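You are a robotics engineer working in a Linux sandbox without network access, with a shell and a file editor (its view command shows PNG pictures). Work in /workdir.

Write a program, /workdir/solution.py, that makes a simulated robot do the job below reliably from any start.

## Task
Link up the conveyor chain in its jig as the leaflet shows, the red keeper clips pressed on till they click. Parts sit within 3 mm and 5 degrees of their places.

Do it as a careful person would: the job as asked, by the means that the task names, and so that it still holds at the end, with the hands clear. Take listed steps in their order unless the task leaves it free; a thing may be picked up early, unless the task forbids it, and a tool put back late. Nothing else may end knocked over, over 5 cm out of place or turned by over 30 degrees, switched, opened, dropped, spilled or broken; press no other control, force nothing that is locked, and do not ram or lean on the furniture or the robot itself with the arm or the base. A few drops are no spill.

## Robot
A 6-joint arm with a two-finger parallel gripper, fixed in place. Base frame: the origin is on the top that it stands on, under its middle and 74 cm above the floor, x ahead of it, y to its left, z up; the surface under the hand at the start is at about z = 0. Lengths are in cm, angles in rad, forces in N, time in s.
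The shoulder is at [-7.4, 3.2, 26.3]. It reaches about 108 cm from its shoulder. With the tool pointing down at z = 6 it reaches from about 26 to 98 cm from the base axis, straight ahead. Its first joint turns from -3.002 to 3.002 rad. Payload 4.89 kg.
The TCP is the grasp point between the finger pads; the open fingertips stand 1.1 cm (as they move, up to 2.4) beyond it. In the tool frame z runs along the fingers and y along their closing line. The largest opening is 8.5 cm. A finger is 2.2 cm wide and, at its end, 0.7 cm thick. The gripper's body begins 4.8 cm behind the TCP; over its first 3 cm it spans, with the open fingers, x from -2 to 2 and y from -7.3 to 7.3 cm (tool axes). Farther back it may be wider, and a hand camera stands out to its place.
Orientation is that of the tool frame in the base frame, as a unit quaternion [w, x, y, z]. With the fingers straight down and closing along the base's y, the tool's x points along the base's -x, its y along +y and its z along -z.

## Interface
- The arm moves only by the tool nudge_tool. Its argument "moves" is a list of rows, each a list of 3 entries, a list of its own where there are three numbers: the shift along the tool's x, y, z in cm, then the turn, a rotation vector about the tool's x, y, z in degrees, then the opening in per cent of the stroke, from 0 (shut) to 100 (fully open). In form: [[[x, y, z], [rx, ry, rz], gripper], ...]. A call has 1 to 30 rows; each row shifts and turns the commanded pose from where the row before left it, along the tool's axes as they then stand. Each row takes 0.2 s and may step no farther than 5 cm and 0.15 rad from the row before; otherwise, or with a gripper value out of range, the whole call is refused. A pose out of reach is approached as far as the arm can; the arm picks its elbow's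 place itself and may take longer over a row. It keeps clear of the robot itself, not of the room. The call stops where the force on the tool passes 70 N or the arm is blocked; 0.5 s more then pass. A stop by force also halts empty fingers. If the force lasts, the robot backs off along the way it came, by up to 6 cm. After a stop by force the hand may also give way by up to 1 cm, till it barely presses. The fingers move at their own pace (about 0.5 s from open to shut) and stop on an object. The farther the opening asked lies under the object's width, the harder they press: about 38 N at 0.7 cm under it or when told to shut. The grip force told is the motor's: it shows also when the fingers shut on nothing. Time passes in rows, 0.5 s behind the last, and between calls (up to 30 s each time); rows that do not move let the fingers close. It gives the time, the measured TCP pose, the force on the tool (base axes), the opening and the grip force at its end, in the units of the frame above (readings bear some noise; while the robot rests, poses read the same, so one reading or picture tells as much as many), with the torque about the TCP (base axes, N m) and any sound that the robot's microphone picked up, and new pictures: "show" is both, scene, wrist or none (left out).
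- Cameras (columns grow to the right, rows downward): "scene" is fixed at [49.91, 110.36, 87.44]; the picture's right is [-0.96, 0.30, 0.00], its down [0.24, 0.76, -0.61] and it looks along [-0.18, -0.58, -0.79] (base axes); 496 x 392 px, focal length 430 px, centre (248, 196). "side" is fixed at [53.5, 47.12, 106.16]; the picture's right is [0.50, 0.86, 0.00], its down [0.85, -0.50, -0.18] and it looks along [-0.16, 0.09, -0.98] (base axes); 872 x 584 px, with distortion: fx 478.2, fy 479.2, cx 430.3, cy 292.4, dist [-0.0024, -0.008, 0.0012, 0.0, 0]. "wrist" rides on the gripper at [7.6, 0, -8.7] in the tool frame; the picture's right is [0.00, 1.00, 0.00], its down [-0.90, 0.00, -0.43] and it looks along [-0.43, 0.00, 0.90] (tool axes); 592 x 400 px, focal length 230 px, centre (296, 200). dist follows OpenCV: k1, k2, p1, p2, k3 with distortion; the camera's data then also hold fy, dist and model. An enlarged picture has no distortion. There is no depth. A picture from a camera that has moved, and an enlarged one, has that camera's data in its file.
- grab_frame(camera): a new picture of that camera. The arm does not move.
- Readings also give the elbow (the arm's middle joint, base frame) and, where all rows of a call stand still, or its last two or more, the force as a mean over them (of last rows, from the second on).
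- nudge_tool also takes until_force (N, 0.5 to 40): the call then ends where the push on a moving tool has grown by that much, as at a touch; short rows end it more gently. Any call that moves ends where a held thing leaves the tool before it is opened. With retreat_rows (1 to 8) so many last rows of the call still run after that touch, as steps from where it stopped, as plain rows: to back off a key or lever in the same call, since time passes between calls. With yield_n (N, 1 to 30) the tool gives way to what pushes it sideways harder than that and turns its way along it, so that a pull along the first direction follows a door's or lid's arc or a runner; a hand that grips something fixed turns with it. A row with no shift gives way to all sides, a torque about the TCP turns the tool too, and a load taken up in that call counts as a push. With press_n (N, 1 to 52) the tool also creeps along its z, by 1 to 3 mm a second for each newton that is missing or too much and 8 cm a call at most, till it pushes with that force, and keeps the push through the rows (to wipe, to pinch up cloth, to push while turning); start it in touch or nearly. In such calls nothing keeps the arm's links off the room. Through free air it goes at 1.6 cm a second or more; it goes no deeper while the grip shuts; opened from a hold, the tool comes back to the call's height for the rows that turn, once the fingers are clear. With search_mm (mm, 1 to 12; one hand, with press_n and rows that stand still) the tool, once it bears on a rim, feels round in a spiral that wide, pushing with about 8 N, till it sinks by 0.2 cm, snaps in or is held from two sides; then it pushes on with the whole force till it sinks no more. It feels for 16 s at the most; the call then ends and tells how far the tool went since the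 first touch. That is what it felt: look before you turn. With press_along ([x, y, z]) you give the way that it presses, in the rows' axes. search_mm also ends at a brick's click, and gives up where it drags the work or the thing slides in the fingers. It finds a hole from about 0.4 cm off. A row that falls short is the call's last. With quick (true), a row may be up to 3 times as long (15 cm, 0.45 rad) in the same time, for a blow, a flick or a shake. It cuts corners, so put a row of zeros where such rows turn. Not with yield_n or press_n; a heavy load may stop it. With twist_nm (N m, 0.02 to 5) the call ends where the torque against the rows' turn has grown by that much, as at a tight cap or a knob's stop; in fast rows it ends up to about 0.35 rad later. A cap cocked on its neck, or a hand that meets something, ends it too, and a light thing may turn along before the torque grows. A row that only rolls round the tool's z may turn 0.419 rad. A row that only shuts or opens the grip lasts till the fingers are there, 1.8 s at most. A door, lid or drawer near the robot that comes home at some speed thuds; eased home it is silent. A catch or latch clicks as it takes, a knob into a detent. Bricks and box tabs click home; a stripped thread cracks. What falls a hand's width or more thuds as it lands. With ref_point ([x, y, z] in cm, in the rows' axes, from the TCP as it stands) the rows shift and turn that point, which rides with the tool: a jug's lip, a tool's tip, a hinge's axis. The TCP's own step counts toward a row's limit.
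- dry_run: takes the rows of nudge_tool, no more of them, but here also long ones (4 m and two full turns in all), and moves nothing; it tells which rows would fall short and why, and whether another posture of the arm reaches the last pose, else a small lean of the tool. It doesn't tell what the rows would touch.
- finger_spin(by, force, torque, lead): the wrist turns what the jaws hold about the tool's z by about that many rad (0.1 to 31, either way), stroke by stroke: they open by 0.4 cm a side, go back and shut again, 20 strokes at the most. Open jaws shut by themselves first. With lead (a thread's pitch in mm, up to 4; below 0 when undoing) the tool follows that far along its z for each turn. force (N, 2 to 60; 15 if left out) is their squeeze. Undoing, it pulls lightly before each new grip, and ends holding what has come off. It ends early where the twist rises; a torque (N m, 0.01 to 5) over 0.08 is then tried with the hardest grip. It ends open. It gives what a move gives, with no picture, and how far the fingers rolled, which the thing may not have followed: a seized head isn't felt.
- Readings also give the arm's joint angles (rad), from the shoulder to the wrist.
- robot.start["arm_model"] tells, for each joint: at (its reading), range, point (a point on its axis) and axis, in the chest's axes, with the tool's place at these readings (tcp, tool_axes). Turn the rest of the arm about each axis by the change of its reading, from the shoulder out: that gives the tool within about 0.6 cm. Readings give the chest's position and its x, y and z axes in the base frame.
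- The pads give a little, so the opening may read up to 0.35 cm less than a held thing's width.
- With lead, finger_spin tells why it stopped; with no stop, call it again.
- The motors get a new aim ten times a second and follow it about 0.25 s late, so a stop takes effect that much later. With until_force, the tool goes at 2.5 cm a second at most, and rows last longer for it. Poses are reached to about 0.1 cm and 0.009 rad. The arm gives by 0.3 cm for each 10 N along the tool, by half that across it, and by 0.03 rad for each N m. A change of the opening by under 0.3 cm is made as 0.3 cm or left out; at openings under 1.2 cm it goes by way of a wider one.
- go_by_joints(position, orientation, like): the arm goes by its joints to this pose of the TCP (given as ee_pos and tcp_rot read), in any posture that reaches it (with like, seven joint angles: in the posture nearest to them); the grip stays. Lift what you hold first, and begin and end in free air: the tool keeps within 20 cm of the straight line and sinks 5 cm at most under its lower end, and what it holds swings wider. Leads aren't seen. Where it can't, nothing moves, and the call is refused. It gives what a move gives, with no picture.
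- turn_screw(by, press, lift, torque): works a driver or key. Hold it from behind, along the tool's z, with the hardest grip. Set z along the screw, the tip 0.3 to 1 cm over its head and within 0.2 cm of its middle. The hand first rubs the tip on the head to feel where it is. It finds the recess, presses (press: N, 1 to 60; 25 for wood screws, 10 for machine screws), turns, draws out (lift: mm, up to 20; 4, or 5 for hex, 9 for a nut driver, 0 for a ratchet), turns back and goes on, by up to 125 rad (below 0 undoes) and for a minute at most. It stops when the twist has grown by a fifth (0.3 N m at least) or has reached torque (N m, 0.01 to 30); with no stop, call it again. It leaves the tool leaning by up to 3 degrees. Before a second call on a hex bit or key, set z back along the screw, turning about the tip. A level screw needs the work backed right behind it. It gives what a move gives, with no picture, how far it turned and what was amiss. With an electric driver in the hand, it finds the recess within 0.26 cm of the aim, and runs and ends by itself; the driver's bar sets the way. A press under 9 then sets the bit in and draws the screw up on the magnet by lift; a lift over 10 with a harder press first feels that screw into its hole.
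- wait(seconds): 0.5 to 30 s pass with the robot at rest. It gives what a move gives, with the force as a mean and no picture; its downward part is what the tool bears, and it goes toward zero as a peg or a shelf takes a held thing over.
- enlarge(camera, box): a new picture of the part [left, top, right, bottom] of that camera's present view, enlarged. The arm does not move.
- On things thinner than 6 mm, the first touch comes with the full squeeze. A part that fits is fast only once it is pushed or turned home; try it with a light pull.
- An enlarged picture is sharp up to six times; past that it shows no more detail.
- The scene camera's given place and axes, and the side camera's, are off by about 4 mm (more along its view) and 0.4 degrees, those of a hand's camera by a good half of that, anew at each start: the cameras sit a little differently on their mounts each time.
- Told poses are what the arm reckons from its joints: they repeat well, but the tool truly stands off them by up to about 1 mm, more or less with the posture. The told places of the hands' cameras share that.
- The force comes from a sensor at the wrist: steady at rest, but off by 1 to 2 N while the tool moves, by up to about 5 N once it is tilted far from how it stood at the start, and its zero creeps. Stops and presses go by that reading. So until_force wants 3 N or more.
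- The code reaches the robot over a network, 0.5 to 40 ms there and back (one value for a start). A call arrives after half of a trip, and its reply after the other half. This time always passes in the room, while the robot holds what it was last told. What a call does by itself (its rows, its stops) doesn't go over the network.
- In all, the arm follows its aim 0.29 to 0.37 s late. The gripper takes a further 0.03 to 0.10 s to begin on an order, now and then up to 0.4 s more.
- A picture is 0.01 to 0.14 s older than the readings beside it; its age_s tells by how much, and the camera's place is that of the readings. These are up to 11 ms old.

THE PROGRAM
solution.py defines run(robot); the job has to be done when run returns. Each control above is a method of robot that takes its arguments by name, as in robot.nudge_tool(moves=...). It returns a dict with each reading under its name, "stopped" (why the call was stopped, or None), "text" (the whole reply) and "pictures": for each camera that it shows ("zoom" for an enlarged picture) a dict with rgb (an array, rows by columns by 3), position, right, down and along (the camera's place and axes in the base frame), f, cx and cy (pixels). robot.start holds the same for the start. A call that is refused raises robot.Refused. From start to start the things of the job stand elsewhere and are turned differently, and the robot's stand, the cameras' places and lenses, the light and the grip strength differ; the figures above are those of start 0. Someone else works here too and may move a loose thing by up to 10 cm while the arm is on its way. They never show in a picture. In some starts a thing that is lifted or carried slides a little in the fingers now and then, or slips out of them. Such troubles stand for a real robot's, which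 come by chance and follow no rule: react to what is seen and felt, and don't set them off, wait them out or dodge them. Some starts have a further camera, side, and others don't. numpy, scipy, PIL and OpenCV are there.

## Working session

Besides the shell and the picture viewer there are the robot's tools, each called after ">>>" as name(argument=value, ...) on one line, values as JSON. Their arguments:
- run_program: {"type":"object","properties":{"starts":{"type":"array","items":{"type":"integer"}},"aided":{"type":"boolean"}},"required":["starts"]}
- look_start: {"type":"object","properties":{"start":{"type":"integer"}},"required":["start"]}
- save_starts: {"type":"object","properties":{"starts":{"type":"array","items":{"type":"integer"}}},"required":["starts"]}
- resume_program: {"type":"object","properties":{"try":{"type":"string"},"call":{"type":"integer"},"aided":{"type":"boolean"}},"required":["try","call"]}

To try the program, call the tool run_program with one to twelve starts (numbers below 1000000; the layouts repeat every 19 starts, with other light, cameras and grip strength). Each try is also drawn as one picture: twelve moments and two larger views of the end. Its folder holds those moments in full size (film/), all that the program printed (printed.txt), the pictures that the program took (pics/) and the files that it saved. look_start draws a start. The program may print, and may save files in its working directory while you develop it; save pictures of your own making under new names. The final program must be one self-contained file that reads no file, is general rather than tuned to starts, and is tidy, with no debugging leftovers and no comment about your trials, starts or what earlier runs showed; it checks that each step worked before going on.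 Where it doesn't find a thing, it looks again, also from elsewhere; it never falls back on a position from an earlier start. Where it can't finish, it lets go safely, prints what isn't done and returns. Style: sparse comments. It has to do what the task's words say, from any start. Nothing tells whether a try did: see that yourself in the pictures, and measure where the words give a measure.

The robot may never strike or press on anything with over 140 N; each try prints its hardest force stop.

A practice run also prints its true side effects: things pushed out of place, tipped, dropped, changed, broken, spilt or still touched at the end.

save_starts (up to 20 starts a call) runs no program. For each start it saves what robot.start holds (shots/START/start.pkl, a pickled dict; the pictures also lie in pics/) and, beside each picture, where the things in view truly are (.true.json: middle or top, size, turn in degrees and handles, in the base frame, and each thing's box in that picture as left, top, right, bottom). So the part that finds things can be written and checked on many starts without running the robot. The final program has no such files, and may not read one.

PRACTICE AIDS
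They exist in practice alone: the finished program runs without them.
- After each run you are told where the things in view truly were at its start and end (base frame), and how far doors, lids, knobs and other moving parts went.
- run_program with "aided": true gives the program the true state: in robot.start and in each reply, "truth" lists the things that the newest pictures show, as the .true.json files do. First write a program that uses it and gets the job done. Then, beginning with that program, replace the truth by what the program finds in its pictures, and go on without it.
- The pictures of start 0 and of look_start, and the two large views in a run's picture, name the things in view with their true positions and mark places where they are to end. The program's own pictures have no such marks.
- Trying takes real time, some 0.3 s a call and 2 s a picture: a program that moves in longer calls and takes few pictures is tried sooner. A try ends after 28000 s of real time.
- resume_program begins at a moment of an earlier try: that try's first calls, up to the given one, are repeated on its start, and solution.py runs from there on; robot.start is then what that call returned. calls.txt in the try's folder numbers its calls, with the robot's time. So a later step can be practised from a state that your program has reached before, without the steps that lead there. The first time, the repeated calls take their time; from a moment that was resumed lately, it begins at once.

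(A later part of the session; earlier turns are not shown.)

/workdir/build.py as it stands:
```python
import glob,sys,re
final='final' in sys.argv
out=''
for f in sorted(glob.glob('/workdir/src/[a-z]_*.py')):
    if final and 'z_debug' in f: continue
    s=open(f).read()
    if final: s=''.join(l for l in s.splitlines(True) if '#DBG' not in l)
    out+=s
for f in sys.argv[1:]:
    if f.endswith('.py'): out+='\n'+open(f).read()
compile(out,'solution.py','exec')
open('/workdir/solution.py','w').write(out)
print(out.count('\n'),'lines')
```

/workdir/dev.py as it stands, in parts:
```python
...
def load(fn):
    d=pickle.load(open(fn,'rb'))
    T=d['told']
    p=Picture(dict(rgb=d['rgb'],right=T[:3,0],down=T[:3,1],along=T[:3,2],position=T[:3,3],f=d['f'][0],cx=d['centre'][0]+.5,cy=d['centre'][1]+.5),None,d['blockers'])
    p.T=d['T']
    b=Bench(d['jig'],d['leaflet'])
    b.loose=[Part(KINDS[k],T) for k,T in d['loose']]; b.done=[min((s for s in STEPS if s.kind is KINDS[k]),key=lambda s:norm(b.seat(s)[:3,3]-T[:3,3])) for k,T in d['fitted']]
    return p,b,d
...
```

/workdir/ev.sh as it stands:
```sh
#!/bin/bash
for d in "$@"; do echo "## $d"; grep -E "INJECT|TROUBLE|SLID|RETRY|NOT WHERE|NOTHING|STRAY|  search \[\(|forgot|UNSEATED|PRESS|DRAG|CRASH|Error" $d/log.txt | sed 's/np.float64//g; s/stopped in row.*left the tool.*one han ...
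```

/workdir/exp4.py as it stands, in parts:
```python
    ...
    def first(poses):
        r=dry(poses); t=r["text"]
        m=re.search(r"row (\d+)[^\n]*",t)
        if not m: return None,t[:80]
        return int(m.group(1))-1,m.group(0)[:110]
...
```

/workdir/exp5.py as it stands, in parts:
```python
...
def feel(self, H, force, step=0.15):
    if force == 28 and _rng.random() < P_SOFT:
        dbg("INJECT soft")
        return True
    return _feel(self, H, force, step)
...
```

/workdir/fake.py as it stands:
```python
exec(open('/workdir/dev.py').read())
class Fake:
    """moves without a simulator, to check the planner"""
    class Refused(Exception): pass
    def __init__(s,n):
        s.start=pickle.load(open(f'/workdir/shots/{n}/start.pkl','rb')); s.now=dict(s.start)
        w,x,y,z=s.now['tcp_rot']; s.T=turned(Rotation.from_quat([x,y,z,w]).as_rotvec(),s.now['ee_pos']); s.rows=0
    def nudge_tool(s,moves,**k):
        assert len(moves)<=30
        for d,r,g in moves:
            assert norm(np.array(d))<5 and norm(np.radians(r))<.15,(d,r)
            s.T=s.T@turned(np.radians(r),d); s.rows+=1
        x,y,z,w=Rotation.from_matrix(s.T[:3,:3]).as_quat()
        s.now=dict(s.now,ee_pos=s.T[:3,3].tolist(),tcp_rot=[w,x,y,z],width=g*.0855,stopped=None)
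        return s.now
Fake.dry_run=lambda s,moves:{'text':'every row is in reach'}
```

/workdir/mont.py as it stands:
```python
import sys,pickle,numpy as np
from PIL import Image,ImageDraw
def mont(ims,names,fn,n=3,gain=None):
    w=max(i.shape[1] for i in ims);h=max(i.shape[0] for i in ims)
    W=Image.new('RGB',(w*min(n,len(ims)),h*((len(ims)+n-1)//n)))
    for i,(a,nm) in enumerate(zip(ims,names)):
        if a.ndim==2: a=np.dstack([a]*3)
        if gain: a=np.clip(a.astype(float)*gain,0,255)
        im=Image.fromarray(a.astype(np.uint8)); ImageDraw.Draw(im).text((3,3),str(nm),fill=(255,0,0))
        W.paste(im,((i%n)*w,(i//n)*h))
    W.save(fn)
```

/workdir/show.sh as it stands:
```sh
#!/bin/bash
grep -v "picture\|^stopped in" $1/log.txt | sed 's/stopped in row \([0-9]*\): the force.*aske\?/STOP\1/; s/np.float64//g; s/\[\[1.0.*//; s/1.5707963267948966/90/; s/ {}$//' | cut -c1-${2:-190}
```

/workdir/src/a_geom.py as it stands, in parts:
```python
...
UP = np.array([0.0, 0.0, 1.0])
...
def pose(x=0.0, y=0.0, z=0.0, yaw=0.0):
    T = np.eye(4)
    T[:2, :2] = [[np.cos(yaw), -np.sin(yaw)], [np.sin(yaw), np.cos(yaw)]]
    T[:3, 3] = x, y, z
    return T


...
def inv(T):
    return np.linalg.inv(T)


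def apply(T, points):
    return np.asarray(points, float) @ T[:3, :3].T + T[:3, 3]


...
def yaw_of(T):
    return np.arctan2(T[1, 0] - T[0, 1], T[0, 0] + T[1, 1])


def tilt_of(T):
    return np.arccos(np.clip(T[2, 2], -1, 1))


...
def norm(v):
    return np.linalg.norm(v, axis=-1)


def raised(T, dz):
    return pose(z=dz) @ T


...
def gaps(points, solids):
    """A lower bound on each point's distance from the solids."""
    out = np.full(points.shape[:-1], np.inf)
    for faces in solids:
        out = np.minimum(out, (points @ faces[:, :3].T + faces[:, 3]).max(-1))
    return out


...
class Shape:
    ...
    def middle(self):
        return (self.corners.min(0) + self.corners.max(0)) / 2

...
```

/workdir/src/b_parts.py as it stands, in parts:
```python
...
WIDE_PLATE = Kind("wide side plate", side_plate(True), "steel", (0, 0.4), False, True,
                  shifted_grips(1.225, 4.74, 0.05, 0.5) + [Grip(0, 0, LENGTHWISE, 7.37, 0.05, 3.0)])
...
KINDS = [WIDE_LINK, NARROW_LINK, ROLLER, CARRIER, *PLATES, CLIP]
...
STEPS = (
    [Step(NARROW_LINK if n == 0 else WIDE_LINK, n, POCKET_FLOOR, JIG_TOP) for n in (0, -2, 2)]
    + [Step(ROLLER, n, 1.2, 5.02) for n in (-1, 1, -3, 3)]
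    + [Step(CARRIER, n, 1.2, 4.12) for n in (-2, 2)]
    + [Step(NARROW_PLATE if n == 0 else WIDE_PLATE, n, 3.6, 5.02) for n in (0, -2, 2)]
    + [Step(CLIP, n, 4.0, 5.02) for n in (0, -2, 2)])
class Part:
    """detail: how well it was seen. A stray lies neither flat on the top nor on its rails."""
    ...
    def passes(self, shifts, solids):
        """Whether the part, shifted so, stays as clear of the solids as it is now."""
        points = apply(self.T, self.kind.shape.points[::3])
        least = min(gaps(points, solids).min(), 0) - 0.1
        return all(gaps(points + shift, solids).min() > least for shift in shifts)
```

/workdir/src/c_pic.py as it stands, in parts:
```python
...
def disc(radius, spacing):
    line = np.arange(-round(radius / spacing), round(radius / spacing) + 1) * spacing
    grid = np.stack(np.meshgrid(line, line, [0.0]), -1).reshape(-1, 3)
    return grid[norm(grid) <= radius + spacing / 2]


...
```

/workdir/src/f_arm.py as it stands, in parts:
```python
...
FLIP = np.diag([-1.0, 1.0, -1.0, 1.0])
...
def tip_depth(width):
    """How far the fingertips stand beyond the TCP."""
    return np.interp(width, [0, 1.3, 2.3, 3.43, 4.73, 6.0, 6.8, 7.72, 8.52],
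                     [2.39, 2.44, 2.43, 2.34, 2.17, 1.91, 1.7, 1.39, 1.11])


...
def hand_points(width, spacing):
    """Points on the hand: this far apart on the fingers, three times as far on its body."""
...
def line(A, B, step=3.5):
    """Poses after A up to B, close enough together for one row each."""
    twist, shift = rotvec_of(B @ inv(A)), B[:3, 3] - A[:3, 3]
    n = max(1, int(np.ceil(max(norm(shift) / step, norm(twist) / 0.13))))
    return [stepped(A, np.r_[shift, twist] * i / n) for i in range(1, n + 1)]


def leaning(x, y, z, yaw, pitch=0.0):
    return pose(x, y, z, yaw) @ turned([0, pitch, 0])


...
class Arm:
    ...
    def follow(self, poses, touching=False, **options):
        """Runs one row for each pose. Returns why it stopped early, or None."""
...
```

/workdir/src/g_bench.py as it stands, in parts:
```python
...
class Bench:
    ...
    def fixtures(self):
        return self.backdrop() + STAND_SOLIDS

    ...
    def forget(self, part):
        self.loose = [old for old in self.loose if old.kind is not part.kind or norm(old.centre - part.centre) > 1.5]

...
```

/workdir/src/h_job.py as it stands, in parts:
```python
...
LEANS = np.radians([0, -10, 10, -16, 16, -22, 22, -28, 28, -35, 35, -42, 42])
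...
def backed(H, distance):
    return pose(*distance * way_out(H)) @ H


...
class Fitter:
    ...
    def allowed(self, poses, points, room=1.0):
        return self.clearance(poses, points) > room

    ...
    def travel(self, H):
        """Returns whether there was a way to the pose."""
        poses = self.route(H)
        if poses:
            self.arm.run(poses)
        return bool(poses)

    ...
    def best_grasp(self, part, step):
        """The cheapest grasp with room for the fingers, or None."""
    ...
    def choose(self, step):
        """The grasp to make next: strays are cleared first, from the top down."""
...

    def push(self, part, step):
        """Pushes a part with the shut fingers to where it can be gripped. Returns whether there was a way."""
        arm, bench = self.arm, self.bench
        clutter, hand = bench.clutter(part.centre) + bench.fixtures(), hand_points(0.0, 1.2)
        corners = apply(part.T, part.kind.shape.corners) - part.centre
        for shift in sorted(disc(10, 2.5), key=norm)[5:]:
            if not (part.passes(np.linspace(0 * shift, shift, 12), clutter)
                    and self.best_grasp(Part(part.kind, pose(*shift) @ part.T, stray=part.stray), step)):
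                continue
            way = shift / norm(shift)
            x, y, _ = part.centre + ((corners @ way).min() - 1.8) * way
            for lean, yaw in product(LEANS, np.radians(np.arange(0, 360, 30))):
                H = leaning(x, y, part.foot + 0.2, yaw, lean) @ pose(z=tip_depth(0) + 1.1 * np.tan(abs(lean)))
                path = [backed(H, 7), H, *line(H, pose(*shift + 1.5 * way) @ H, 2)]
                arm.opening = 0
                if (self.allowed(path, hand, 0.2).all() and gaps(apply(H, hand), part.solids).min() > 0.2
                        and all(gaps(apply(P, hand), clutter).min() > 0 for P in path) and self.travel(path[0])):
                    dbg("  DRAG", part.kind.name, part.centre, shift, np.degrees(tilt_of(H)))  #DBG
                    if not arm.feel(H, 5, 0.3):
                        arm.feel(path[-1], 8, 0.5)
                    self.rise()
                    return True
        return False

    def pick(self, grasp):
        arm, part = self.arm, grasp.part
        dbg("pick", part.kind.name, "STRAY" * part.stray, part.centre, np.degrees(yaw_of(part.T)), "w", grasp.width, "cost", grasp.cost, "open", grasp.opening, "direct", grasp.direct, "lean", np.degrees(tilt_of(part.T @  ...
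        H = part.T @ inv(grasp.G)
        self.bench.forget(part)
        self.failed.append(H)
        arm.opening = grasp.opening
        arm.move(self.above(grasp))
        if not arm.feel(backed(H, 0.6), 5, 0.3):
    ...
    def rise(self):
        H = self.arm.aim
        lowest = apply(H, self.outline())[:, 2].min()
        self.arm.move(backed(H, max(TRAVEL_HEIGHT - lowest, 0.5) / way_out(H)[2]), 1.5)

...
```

```bash
cd /workdir && python build.py >/dev/null && cat dev.py | head -40; cat > t41.py <<'E'
exec(open('/workdir/fake.py').read())
import time
d=pickle.load(open('runs/024_start22/p096_close.pkl','rb'))
r=Fake(3); f=Fitter(r)
f.bench=b=Bench(d['jig'],d['leaflet']); b.loose=[Part(KINDS[k],T) for k,T in d['loose']]; b.done=STEPS[:10]
T=pose(36.42,17.02,1.17,np.radians(43))@pose(0,-WIDE_PLATE.shape.middle[1])
p=Part(WIDE_PLATE,T,stray=True); b.loose.append(p)
print([(q.kind.name,q.centre) for q in b.loose])
t=time.time(); g=f.best_grasp(p,STEPS[10]); print(g and (g.width,g.cost,np.degrees(tilt_of(g.G)),g.G), time.time()-t)
g=f.choose(STEPS[10]); print(g and (g.part.centre,g.width,g.cost))
E
python t41.py
```

```text
import glob,pickle,json,sys,time
for f in sorted(glob.glob('/workdir/src/[a-z]_*.py')): exec(compile(open(f).read(),f,'exec'))
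from mont import mont
np.set_printoptions(precision=3,suppress=True,linewidth=200)
def draw(pic,items,gain=1.3,up=1):
    im=np.clip(pic.rgb*gain,0,255).astype(np.uint8).copy()
    if up>1: im=cv2.resize(im,None,fx=up,fy=up,interpolation=cv2.INTER_CUBIC)
    for sh,T,col in items:
        _,uv,n=pic.edges_of(sh,T)
        for u,v in (uv+.5)*up-.5: im[int(round(v)),int(round(u))]=col
    return im
def things(s):
    th={}
    for f in glob.glob(f'/workdir/shots/{s}/pics/*.true.json'):
        for t in json.load(open(f))['things']: th[(t['name'],tuple(t['centre']))]=t
    return list(th.values())
def load(fn):
    d=pickle.load(open(fn,'rb'))
    T=d['told']
    p=Picture(dict(rgb=d['rgb'],right=T[:3,0],down=T[:3,1],along=T[:3,2],position=T[:3,3],f=d['f'][0],cx=d['centre'][0]+.5,cy=d['centre'][1]+.5),None,d['blockers'])
    p.T=d['T']
    b=Bench(d['jig'],d['leaflet'])
    b.loose=[Part(KINDS[k],T) for k,T in d['loose']]; b.done=[min((s for s in STEPS if s.kind is KINDS[k]),key=lambda s:norm(b.seat(s)[:3,3]-T[:3,3])) for k,T in d['fitted']]
    return p,b,d
NAMES={'black roller link':'roller link','yellow vee carrier':'vee carrier','red keeper clip':'keeper clip'}
def truth(s):
    return [(NAMES.get(t['name'],t['name']),np.array(t['centre']),np.radians(t['yaw'])) for t in things(s%19) if t['name']!='leaflet']
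[('keeper clip', array([55.865, 13.865,  0.471])), ('keeper clip', array([87.246, 38.407,  0.471])), ('keeper clip', array([71.647, 50.103,  0.471])), ('wide side plate', array([49.037, 43.436,  1.421])), ('wide side plate', array([36.42, 17.02,  1.37]))]
None 2.9697659015655518
(array([49.037, 43.436,  1.421]), 4.74, np.float64(0.03900958423156946))
```

```bash
cd /workdir && cat >> t41.py <<'E'
f.arm.aim=pose(40,18,14,0.3); r.T=f.arm.aim@FLIP
r.nudge_tool([[[0,0,0],[0,0,0],0]])
r.now['text']=''
_d=dbg
def dbg(*a): print(*a)
def dbg_call(*a): pass
b.forget(p); t=time.time()
print(f.push(p,STEPS[10]), time.time()-t, b.jig[:3,3], np.degrees(yaw_of(b.jig)))
E
python t41.py | tail -3
```

```text
None 2.9613425731658936
(array([49.037, 43.436,  1.421]), 4.74, np.float64(0.03900958423156946))
False 26.765570878982544 [51.229 26.494  0.021] 45.087984260231465
```

```bash
cd /workdir && ls runs old | tr '\n' ' '; for d in runs/02[34]*; do ./show.sh $d 170 | grep -A7 "  DRAG" | grep -v "=====" | sed "s/^/$(basename $d | cut -c1-3,10-) /"; done | head -70
```

```text
old: src_a src_b  runs: 015_start19 015_start20 015_start21 015_start22 015_start23 015_start24 015_start25 015_start26 015_start27 015_start28 015_start29 015_start30 016_start31 016_start32 016_start33 016_start34 016_start35 016_start36 016_start37 016_start40 016_start44 016_start46 017_start32 017_start34 017_start37 017_start38 017_start39 017_start41 017_start42 017_start43 017_start44 017_start45 019_start24 019_start32 019_start37 019_start38 019_start41 019_start45 020_start37 021_start37 022_start37 022_start45 023_start20 023_start21 023_start22 023_start23 023_start25 023_start37 024_start22 024_start26 024_start27 024_start28 024_start29 024_start30 02320 [ 69| 231]   DRAG roller link [ 52.332 -29.857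   1.128] [-2.5 -2.5  0. ] 0.0
02320 [ 70| 239]    call 30 {'until_force': 7} t 183.1 hand [ 52.37 -29.84   5.71] F [0.2 0.1 0.3] w 0.0 
02320 [ 71| 241]    call 9 {'until_force': 7} t 185.2 hand [ 52.36 -29.82   4.78] F [0.  0.8 1. ] w 0.0 stopped in row 8: the force on the tool changed by as much a
02320 [ 72| 244]    call 8 {'until_force': 20} t 187.4 hand [ 49.83 -32.33   4.79] F [0.2 0.6 0.1] w 0.0 
02320 [ 73| 246] TROUBLE roller link none found that can be picked up hand [ 49.83 -32.29   8.88] jig [  3.147 -15.015   8.952]
02320 [ 77| 293]   search [('roller link', (27.5))] [ 52.316 -29.825   1.163] jig [  3.162 -11.514   1.235] tilt 0.248
02320 [ 78| 313] pick roller link  [ 52.311 -29.781   1.128] -68.64 w 2.29 cost 0.0 open 3.89 direct True lean 0.0 askew 0.0 slide [0. 0. 0.]
02320 --
02320 [310|1147]   DRAG keeper clip [ 66.938 -50.06    0.378] [-2.5 -2.5  0. ] 0.0
02320 [311|1153]    call 30 {'until_force': 7} t 865.3 hand [ 66.91 -50.03   4.18] F [-0.5  0.5 -0.4] w 0.0 
02320 [312|1156]    call 9 {'until_force': 7} t 867.4 hand [ 66.89 -50.03   3.27] F [-0.2  0.2  0.3] w 0.0 stopped in row 8: the force on the tool changed by as much a
02320 [313|1159]    call 8 {'until_force': 20} t 869.6 hand [ 64.52 -52.5    3.27] F [ 0.4  0.8 -0.1] w 0.0 
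02320 [314|1162] TROUBLE keeper clip none found that can be picked up hand [ 64.47 -52.47   8.89] jig [ 27.769 -18.929   8.962]
02320 [318|1185]   search [('keeper clip', (19.1))] [ 66.364 -50.601   0.423] jig [ 27.787 -16.268   0.495] tilt 0.786
02320 [319|1196] pick keeper clip  [ 54.313 -38.608   0.378] 33.74 w 1.77 cost 0.0 open 3.37 direct True lean 0.0 askew 0.0 slide [0. 0. 0.]
02325 [284|1503]   DRAG vee carrier [32.425  4.024  1.089] [-2.5 -2.5  0. ] 16.0
02325 [285|1509]    call 30 {'until_force': 7} t 1169.0 hand [32.69  4.97  6.01] F [ 0.1 -0.2 -0.4] w 0.0 
02325 [286|1511]    call 9 {'until_force': 7} t 1171.1 hand [32.69  4.88  4.95] F [ 0.3 -0.1  0.2] w 0.0 stopped in row 8: the force on the tool changed by as much a
02325 [287|1515]    call 8 {'until_force': 20} t 1173.4 hand [30.19  2.43  4.94] F [ 0.5 -0.1 -0.6] w 0.0 
02325 [288|1516] TROUBLE vee carrier none found that can be picked up hand [30.13  2.47  9.07] jig [-24.884  14.971   9.131]
02325 [293|1550]   search [('vee carrier', (21.6))] [32.068  3.681  1.188] jig [-22.948  16.185   1.249] tilt 0.491
02325 [294|1561] pick vee carrier  [32.049  3.737  1.089] -156.299 w 4.8 cost 2.838 open 6.4 direct False lean 16.0 askew 16.0 slide [0. 0. 0.]
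02337 [ 12|  81]   DRAG narrow pin link [  8.337 -41.949   2.008] [-2.5 -2.5  0. ] 10.0
02337 [ 13|  87]    call 30 {'until_force': 7} t 62.9 hand [  8.46 -42.39   4.12] F [-0.2 -0.1  0.5] w 0.0 
02337 [ 14|  90]    call 9 {'until_force': 7} t 65.3 hand [  8.42 -42.37   2.88] F [ 0.  -0.8  1.6] w 0.0 stopped in row 9: the force on the tool changed by as much a
02337 [ 15|  93]    call 8 {'until_force': 20} t 67.6 hand [  5.94 -44.8    2.89] F [1.4 0.8 3.6] w 0.0 
02337 [ 16|  94] TROUBLE narrow pin link none found that can be picked up hand [  5.93 -44.8    8.98] jig [-10.026 -21.58    9.022]
02337 [ 20| 127]   search [('narrow pin link', (21.1))] [  6.196 -43.796   1.977] jig [-11.031 -21.316   2.019] tilt 0.276
02337 [ 21| 148] pick narrow pin link  [  6.254 -43.842   2.008] 41.341 w 5.87 cost 2.524 open 7.47 direct False lean 10.0 askew 10.0 slide [0. 0. 0.]
02422 [ 76| 232]   DRAG wide pin link [27.344 17.325  2.071] [-2.5 -2.5  0. ] 10.0
02422 [ 77| 235]    call 24 {'until_force': 5} t 240.9 hand [31.35 20.73  2.75] F [-1.5 -0.1  0.8] w 0.0 
02422 [ 78| 237]    call 11 {'until_force': 8} t 243.7 hand [27.82 17.29  2.82] F [1.1 0.9 4.5] w 0.0 
02422 [ 79| 238] TROUBLE wide pin link none found that can be picked up hand [27.69 17.26  9.1 ] jig [-23.159  10.151   9.079]
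02422 [ 84| 281]   search [('wide pin link', (22.7))] [24.899 14.987  2.006] jig [-26.739  10.523   1.985] tilt 0.196
02422 [ 85| 295] pick wide pin link  [24.899 14.989  2.071] 157.712 w 5.87 cost 2.524 open 7.47 direct False lean 10.0 askew 10.0 slide [0. 0. 0.]
02422 [ 87| 297]    call 20 {'until_force': 5} t 303.7 hand [25.5  16.39  3.59] F [-1.4  0.4  0.6] w 7.43 
02428 [149| 519]   DRAG roller link [ 86.41  -39.646   1.232] [-2.5 -2.5  0. ] 10.0
02428 [150| 523]    call 24 {'until_force': 5} t 474.3 hand [ 89.95 -35.76   2.85] F [ 0.9  0.3 -0.8] w 0.0 
02428 [151| 526]    call 11 {'until_force': 8} t 477.1 hand [ 86.32 -39.24   2.88] F [ 1.2  0.  -1. ] w 0.0 
02428 [152| 528] TROUBLE roller link none found that can be picked up hand [ 86.31 -39.26   9.09] jig [33.754  5.649  9.058]
02428 [156| 554]   search [('roller link', (23.7))] [ 84.29  -40.766   1.222] jig [33.386  3.156  1.19 ] tilt 0.812
02428 [157| 568] pick roller link  [ 84.296 -40.725   1.232] -85.462 w 2.29 cost 0.0 open 3.89 direct True lean 0.0 askew 0.0 slide [0. 0. 0.]
02428 [159| 573]    call 20 {'until_force': 5} t 513.7 hand [ 84.32 -40.76   3.32] F [0.7 0.  0.1] w 3.88 
02428 --
02428 [186| 678]   DRAG roller link [ 81.867 -52.218   1.232] [-2.5 -2.5  0. ] 10.0
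02428 [187| 683]    call 24 {'until_force': 5} t 597.7 hand [ 85.11 -48.4    2.79] F [ 0.5 -0.1 -0.5] w 0.0 
02428 [188| 687]    call 11 {'until_force': 8} t 600.5 hand [ 81.57 -51.84   2.83] F [ 1.2 -0.1 -0.5] w 0.0 
02428 [189| 689] TROUBLE roller link none found that can be picked up hand [ 81.53 -51.92   9.05] jig [39.302 -6.694  9.018]
02428 [193| 720]   search [('roller link', (26.8))] [ 79.551 -53.137   1.24 ] jig [38.759 -8.952  1.208] tilt 0.681
02428 [194| 732] pick roller link  [ 79.575 -53.092   1.232] -76.875 w 2.29 cost 0.0 open 3.89 direct True lean 0.0 askew 0.0 slide [0. 0. 0.]
02428 [196| 737]    call 20 {'until_force': 5} t 638.4 hand [ 79.54 -53.08   3.34] F [ 0.4  0.8 -0.9] w 3.88 
02428 --
02428 [324|1157]   DRAG keeper clip [ 31.59  -10.287   0.482] [-2.5 -2.5  0. ] 10.0
02428 [325|1161]    call 24 {'until_force': 5} t 941.0 hand [34.97 -7.43  2.69] F [ 1.5  0.  -0.2] w 0.0 
02428 [326|1164]    call 11 {'until_force': 8} t 943.8 hand [ 31.47 -11.1    2.73] F [ 1.4  0.9 -0.6] w 0.0 
02428 [327|1165] TROUBLE keeper clip none found that can be picked up hand [ 31.39 -11.04   8.97] jig [-25.071 -13.118   8.938]
02428 [332|1197]   search [('keeper clip', (15.3))] [ 30.763 -12.71    0.485] jig [-24.337 -14.744   0.454] tilt 1.318
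02428 [333|1208] pick keeper clip  [ 47.88  -22.127   0.482] 37.152 w 1.77 cost 0.0 open 3.37 direct True lean 0.0 askew 0.0 slide [0. 0. 0.]
02428 [335|1214]    call 20 {'until_force': 5} t 986.1 hand [ 47.88 -22.09   3.32] F [ 0.8 -0.2 -0.6] w 3.4 
02430 [157| 474]   DRAG roller link [ 19.177 -45.385   1.178] [-2.5 -2.5  0. ] 0.0
02430 [158| 479]    call 24 {'until_force': 5} t 458.2 hand [ 22.53 -42.11   2.68] F [1.  0.9 0.4] w 0.0 
02430 [159| 482]    call 11 {'until_force': 8} t 461.1 hand [ 18.93 -45.58   2.66] F [1.6 1.8 0.5] w 0.0 
02430 [160| 484] TROUBLE roller link none found that can be picked up hand [ 19.03 -45.56   8.97] jig [35.953 18.196  8.992]
02430 [164| 515]   search [('roller link', (21.0))] [ 17.795 -47.835   1.182] jig [37.187 20.472  1.204] tilt 0.967
02430 [165| 529] pick roller link  [ 17.862 -47.917   1.178] -16.572 w 2.29 cost 0.0 open 3.89 direct True lean 0.0 askew 0.0 slide [0. 0. 0.]
02430 [167| 533]    call 20 {'until_force': 5} t 502.3 hand [ 17.83 -47.9    3.09] F [0.8 0.8 0.9] w 3.88 
```

```bash
cd /workdir && python - <<'E'
s=open('src/h_job.py').read()
a=s.index('    def push(self, part, step):'); b=s.index('    def pick(self, grasp):')
new='''    def pushes(self, part, step):
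        """Ways to shift a part to where it can be gripped: the shut hand's path, and whether it bears on top."""
        clutter, hand = self.bench.clutter(part.centre) + self.bench.fixtures(), hand_points(0.0, 1.2)
        corners = apply(part.T, part.kind.shape.corners) - part.centre
        for shift in sorted(disc(10, 2.5), key=norm)[5:]:
            if not (part.passes(np.linspace(0 * shift, shift, 12), clutter)
                    and self.best_grasp(Part(part.kind, pose(*shift) @ part.T, stray=part.stray), step)):
                continue
            way = shift / norm(shift)
            x, y, _ = part.centre + ((corners @ way).min() - 1.8) * way
            touches = [((x, y, part.foot + 0.2), shift + 1.5 * way, False)]
            if tilt_of(part.T) < 0.2:
                touches.append((apply(part.T, (0, *part.kind.face)) + 0.4 * UP, shift, True))
            for (tips, stroke, on_top), lean, yaw in product(touches, LEANS, np.radians(np.arange(0, 360, 30))):
                H = leaning(*tips, yaw, lean) @ pose(z=tip_depth(0) + 1.1 * np.tan(abs(lean)))
                path = [backed(H, 7), H, *line(H, pose(*stroke) @ H, 2)]
                if (all(norm(F[:3, 3] - path[-1][:3, 3]) > 1.5 for F in self.failed)
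                        and self.allowed(path, hand, 0.2).all() and gaps(apply(H, hand), part.solids).min() > 0.2
                        and all(gaps(apply(P, hand), clutter).min() > 0 for P in path)):
                    yield path, on_top

    def push(self, part, step):
        """Returns whether there was a way to shift the part."""
        arm = self.arm
        arm.opening = 0
        for (over, first, *_, last), on_top in self.pushes(part, step):
            self.failed.append(last)
            if self.travel(over):
                dbg("  DRAG", part.kind.name, part.centre, last[:3, 3] - first[:3, 3], np.degrees(tilt_of(first)), on_top)  #DBG
                if on_top:
                    arm.feel(backed(first, -0.9), 5, 0.2)
                    arm.follow([raised(arm.aim, -0.25)] * 2, touching=True)
                    arm.feel(last @ inv(first) @ arm.aim, 15, 0.5)
                elif not arm.feel(first, 5, 0.3):
                    arm.feel(last, 8, 0.5)
                self.rise()
                return True
        return False

'''
open('src/h_job.py','w').write(s[:a]+new+s[b:])
E
python t41.py | tail -3
cat > exp6.py <<'E'
import pickle as _p
DONE=10
_run = run
def run(robot):
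    class R:
        def __getattr__(s, k): return getattr(robot, k)
    r = R(); r.start = dict(robot.start)
    if "arm_model" not in r.start:
        r.start["arm_model"] = _p.load(open("/workdir/shots/3/start.pkl", "rb"))["arm_model"]
    r.start["pictures"] = {c: robot.grab_frame(camera=c)["pictures"][c] for c in ("scene", "wrist")}
    fj = Fitter.find_jig
    def find_jig(self):
        fj(self); self.bench.done = list(STEPS[:DONE])
    Fitter.find_jig = find_jig
    _run(r)
E
python build.py exp6.py
```

```text
(array([49.037, 43.436,  1.421]), 4.74, np.float64(0.03900958423156946))
  DRAG wide side plate [36.42 17.02  1.37] [-2.5 -2.5  0. ] 0.0 True
True 1.305004596710205 [51.229 26.494  0.021] 45.087984260231465
1934 lines
```

>>> resume_program(try="024_start22", call=755)

```text
start 22: the program ran to its end; ended at 1855 s after 571 calls; force stops 0; side effects: none; picture: runs/025_start22/film.png
truly, at the start (base frame, cm): wide pin link middle [34.7, 3.9, 2.1], turned 145.0 degrees; wide side plate middle [34.3, 28.7, 1.4], turned 45.0 degrees; narrow pin link middle [21.2, 24.4, 2.1], turned 57.0 degrees; narrow side plate middle [41.8, 35.5, 1.4], turned 49.0 degrees; wide pin link middle [27.4, 17.4, 2.1], turned 159.0 degrees; wide side plate middle [49.1, 43.5, 1.4], turned 45.0 degrees; black roller link middle [81.6, 46.6, 1.2], turned 20.0 degrees; black roller link middle [73.4, 28.1, 1.2], turned 18.0 degrees; black roller link middle [65.2, 58.5, 1.2], turned -168.0 degrees; black roller link middle [74.1, 40.2, 1.2], turned 159.0 degrees; yellow vee carrier middle [47.9, 2.0, 1.2], turned -62.0 degrees; yellow vee carrier middle [59.1, 49.5, 1.2], turned 36.0 degrees; red keeper clip middle [55.9, 13.9, 0.5], turned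 124.0 degrees; red keeper clip middle [71.7, 50.1, 0.5], turned -143.0 degrees; red keeper clip middle [87.2, 38.5, 0.5], turned -143.0 degrees; leaflet middle [29.1, 51.1, 13.3], turned 45.0 degrees
truly, at the end (base frame, cm): wide pin link middle [43.3, 20.2, 2.9], turned 45.0 degrees; wide side plate middle [57.6, 34.6, 3.8], turned 45.0 degrees; narrow pin link middle [51.3, 26.5, 2.9], turned 45.0 degrees; narrow side plate middle [51.3, 26.5, 3.8], turned 45.0 degrees; wide pin link middle [57.6, 34.6, 2.9], turned 45.0 degrees; wide side plate middle [43.3, 20.2, 3.8], turned 45.0 degrees; black roller link middle [62.1, 37.3, 2.4], turned -135.0 degrees; black roller link middle [47.7, 22.9, 2.4], turned 45.0 degrees; black roller link middle [40.5, 15.7, 2.4], turned -135.0 degrees; black roller link middle [54.9, 30.1, 2.4], turned -135.0 degrees; yellow vee carrier middle [41.5, 21.9, 2.4], turned 44.0 degrees; yellow vee carrier middle [55.9, 36.3, 2.4], turned 45.0 degrees; red keeper clip middle [51.3, 26.5, 4.5], turned -135.0 degrees; red keeper clip middle [44.1, 19.3, 4.5], turned -135.0 degrees; red keeper clip middle [58.5, 33.7, 4.5], turned -135.0 degrees; leaflet middle [29.1, 51.1, 13.3], turned 45.0 degrees
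wide side plate: none found that can be picked up
The chain is linked up and its three clips are on.
```

```bash
cd /workdir; W=200 ./ev.sh runs/025_start22; ./show.sh runs/025_start22 170 | grep -A22 "  DRAG"
```

```text
## runs/025_start22
21 search [('wide side plate', 0.0)]
52 search [('wide side plate', 0.0)]
56 search [('wide side plate', 0.0)]
59 search [('wide side plate', 0.0)]
63 search [('wide side plate', 0.0)]
67 search [('wide side plate', (15.8))] [36.415 17.019 1.379] jig [-17.173 3.793 1.385] tilt 0.644
83 DRAG wide side plate [36.415 17.019 1.379] [-2.5 -2.5 0. ] 0.0 True
88 TROUBLE wide side plate none found that can be picked up hand [34.73 13.67 8.92] jig [-20.734 2.62 8.925]
94 search [('wide side plate', (19.2))] [33.698 14.509 1.307] jig [-20.869 3.943 1.312] tilt 17.175
95 pick wide side plate STRAY [33.698 14.509 1.307] 42.704 w 4.73 cost 4.53 lean 12.869 askew 30.0 slide [0. 0. 0.]
112 search [('wide side plate', (26.4))] [66.087 24.31 0.212] jig [ 8.949 -12.057 0.217] tilt 0.461
[ 83|1600]   DRAG wide side plate [36.415 17.019  1.379] [-2.5 -2.5  0. ] 0.0 True
[ 84|1604]    call 30 {'until_force': 5} t 1607.8 hand [37.29 16.12  5.36] F [-1.2 -0.3  0.7] w 0.0 
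[ 85|1608]    call 10 {'until_force': 5} t 1610.2 hand [37.31 16.12  3.99] F [-0.7 -0.1  1.4] w 0.0 stopped in row 9: the force on the tool changed by as much a
[ 87|1615]    call 8 {'until_force': 15} t 1613.4 hand [34.83 13.66  4.01] F [0.7 1.5 5.6] w 0.0 
[ 88|1617] TROUBLE wide side plate none found that can be picked up hand [34.73 13.67  8.92] jig [-20.734   2.62    8.925]
[ 89|1617] ===== wide side plate 2
[ 94|1651]   search [('wide side plate', (19.2))] [33.698 14.509  1.307] jig [-20.869   3.943   1.312] tilt 17.175
[ 95|1664] pick wide side plate STRAY [33.698 14.509  1.307] 42.704 w 4.73 cost 4.53 open 5.43 direct False lean 12.869 askew 30.0 slide [0. 0. 0.]
[ 97|1668]    call 23 {'until_force': 5} t 1664.2 hand [32.84 13.7   3.25] F [-2.1  0.3  0.4] w 5.44 
[ 98|1670]    call 11 {'until_force': 3.5} t 1667.0 hand [32.91 13.7   2.28] F [-2.1  0.2  0.6] w 5.44 
[101|1674]   gripped 4.72 33.9 off [ 0.164 -0.042 -0.184] [-2.6, -0.2, 3.9]
[102|1675]    call 1 {'until_force': 10} t 1671.7 hand [32.91 13.7   2.37] F [-2.2 -0.1  0.5] w 4.72 
[103|1679]    call 12 {'until_force': 10} t 1674.7 hand [32.97 13.67  5.83] F [-2.3  0.4 -0.7] w 4.72 
[104|1683]   in hand [-0.063 -0.006  0.161] [ 0.123 -0.567  0.183] share 0.632
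[107|1694]    call 13 {'until_force': 4} t 1683.5 hand [65.46 23.84  2.49] F [-3.5  0.7 -0.2] w 4.72 
[107|1694]   parked [66.083 24.387 -0.005] dz -0.044 lean 30.567 tilt 0.0 drop 0.916
[109|1696] ===== wide side plate 2
[112|1729]   search [('wide side plate', (26.4))] [66.087 24.31   0.212] jig [  8.949 -12.057   0.217] tilt 0.461
[113|1744] pick wide side plate  [66.173 24.309  0.195] 37.912 w 4.74 cost 0.0 open 5.44 direct True lean 0.0 askew 0.0 slide [0. 0. 0.]
[115|1747]    call 20 {'until_force': 5} t 1729.6 hand [66.14 24.28  2.73] F [-1.3  0.1  0.5] w 5.48 
[116|1749]    call 10 {'until_force': 3.5} t 1732.3 hand [66.15 24.28  2.02] F [-1.7  0.   1.1] w 5.48 stopped in row 10: the force on the tool changed by as much 
[119|1753]   gripped 4.72 34.4 off [-0.044 -0.002 -0.053] [-1.4, 0.1, 0.5]
[122|1761]   in hand [-0.029 -0.042  0.148] [-0.002 -0.077 -0.034] share 0.631
```

```bash
cd /workdir && python build.py && du -sh runs && df -h . | tail -1
```

```text
1918 lines
3.6G	runs
/dev/vda        252G  5.2G   76G   7% /
```

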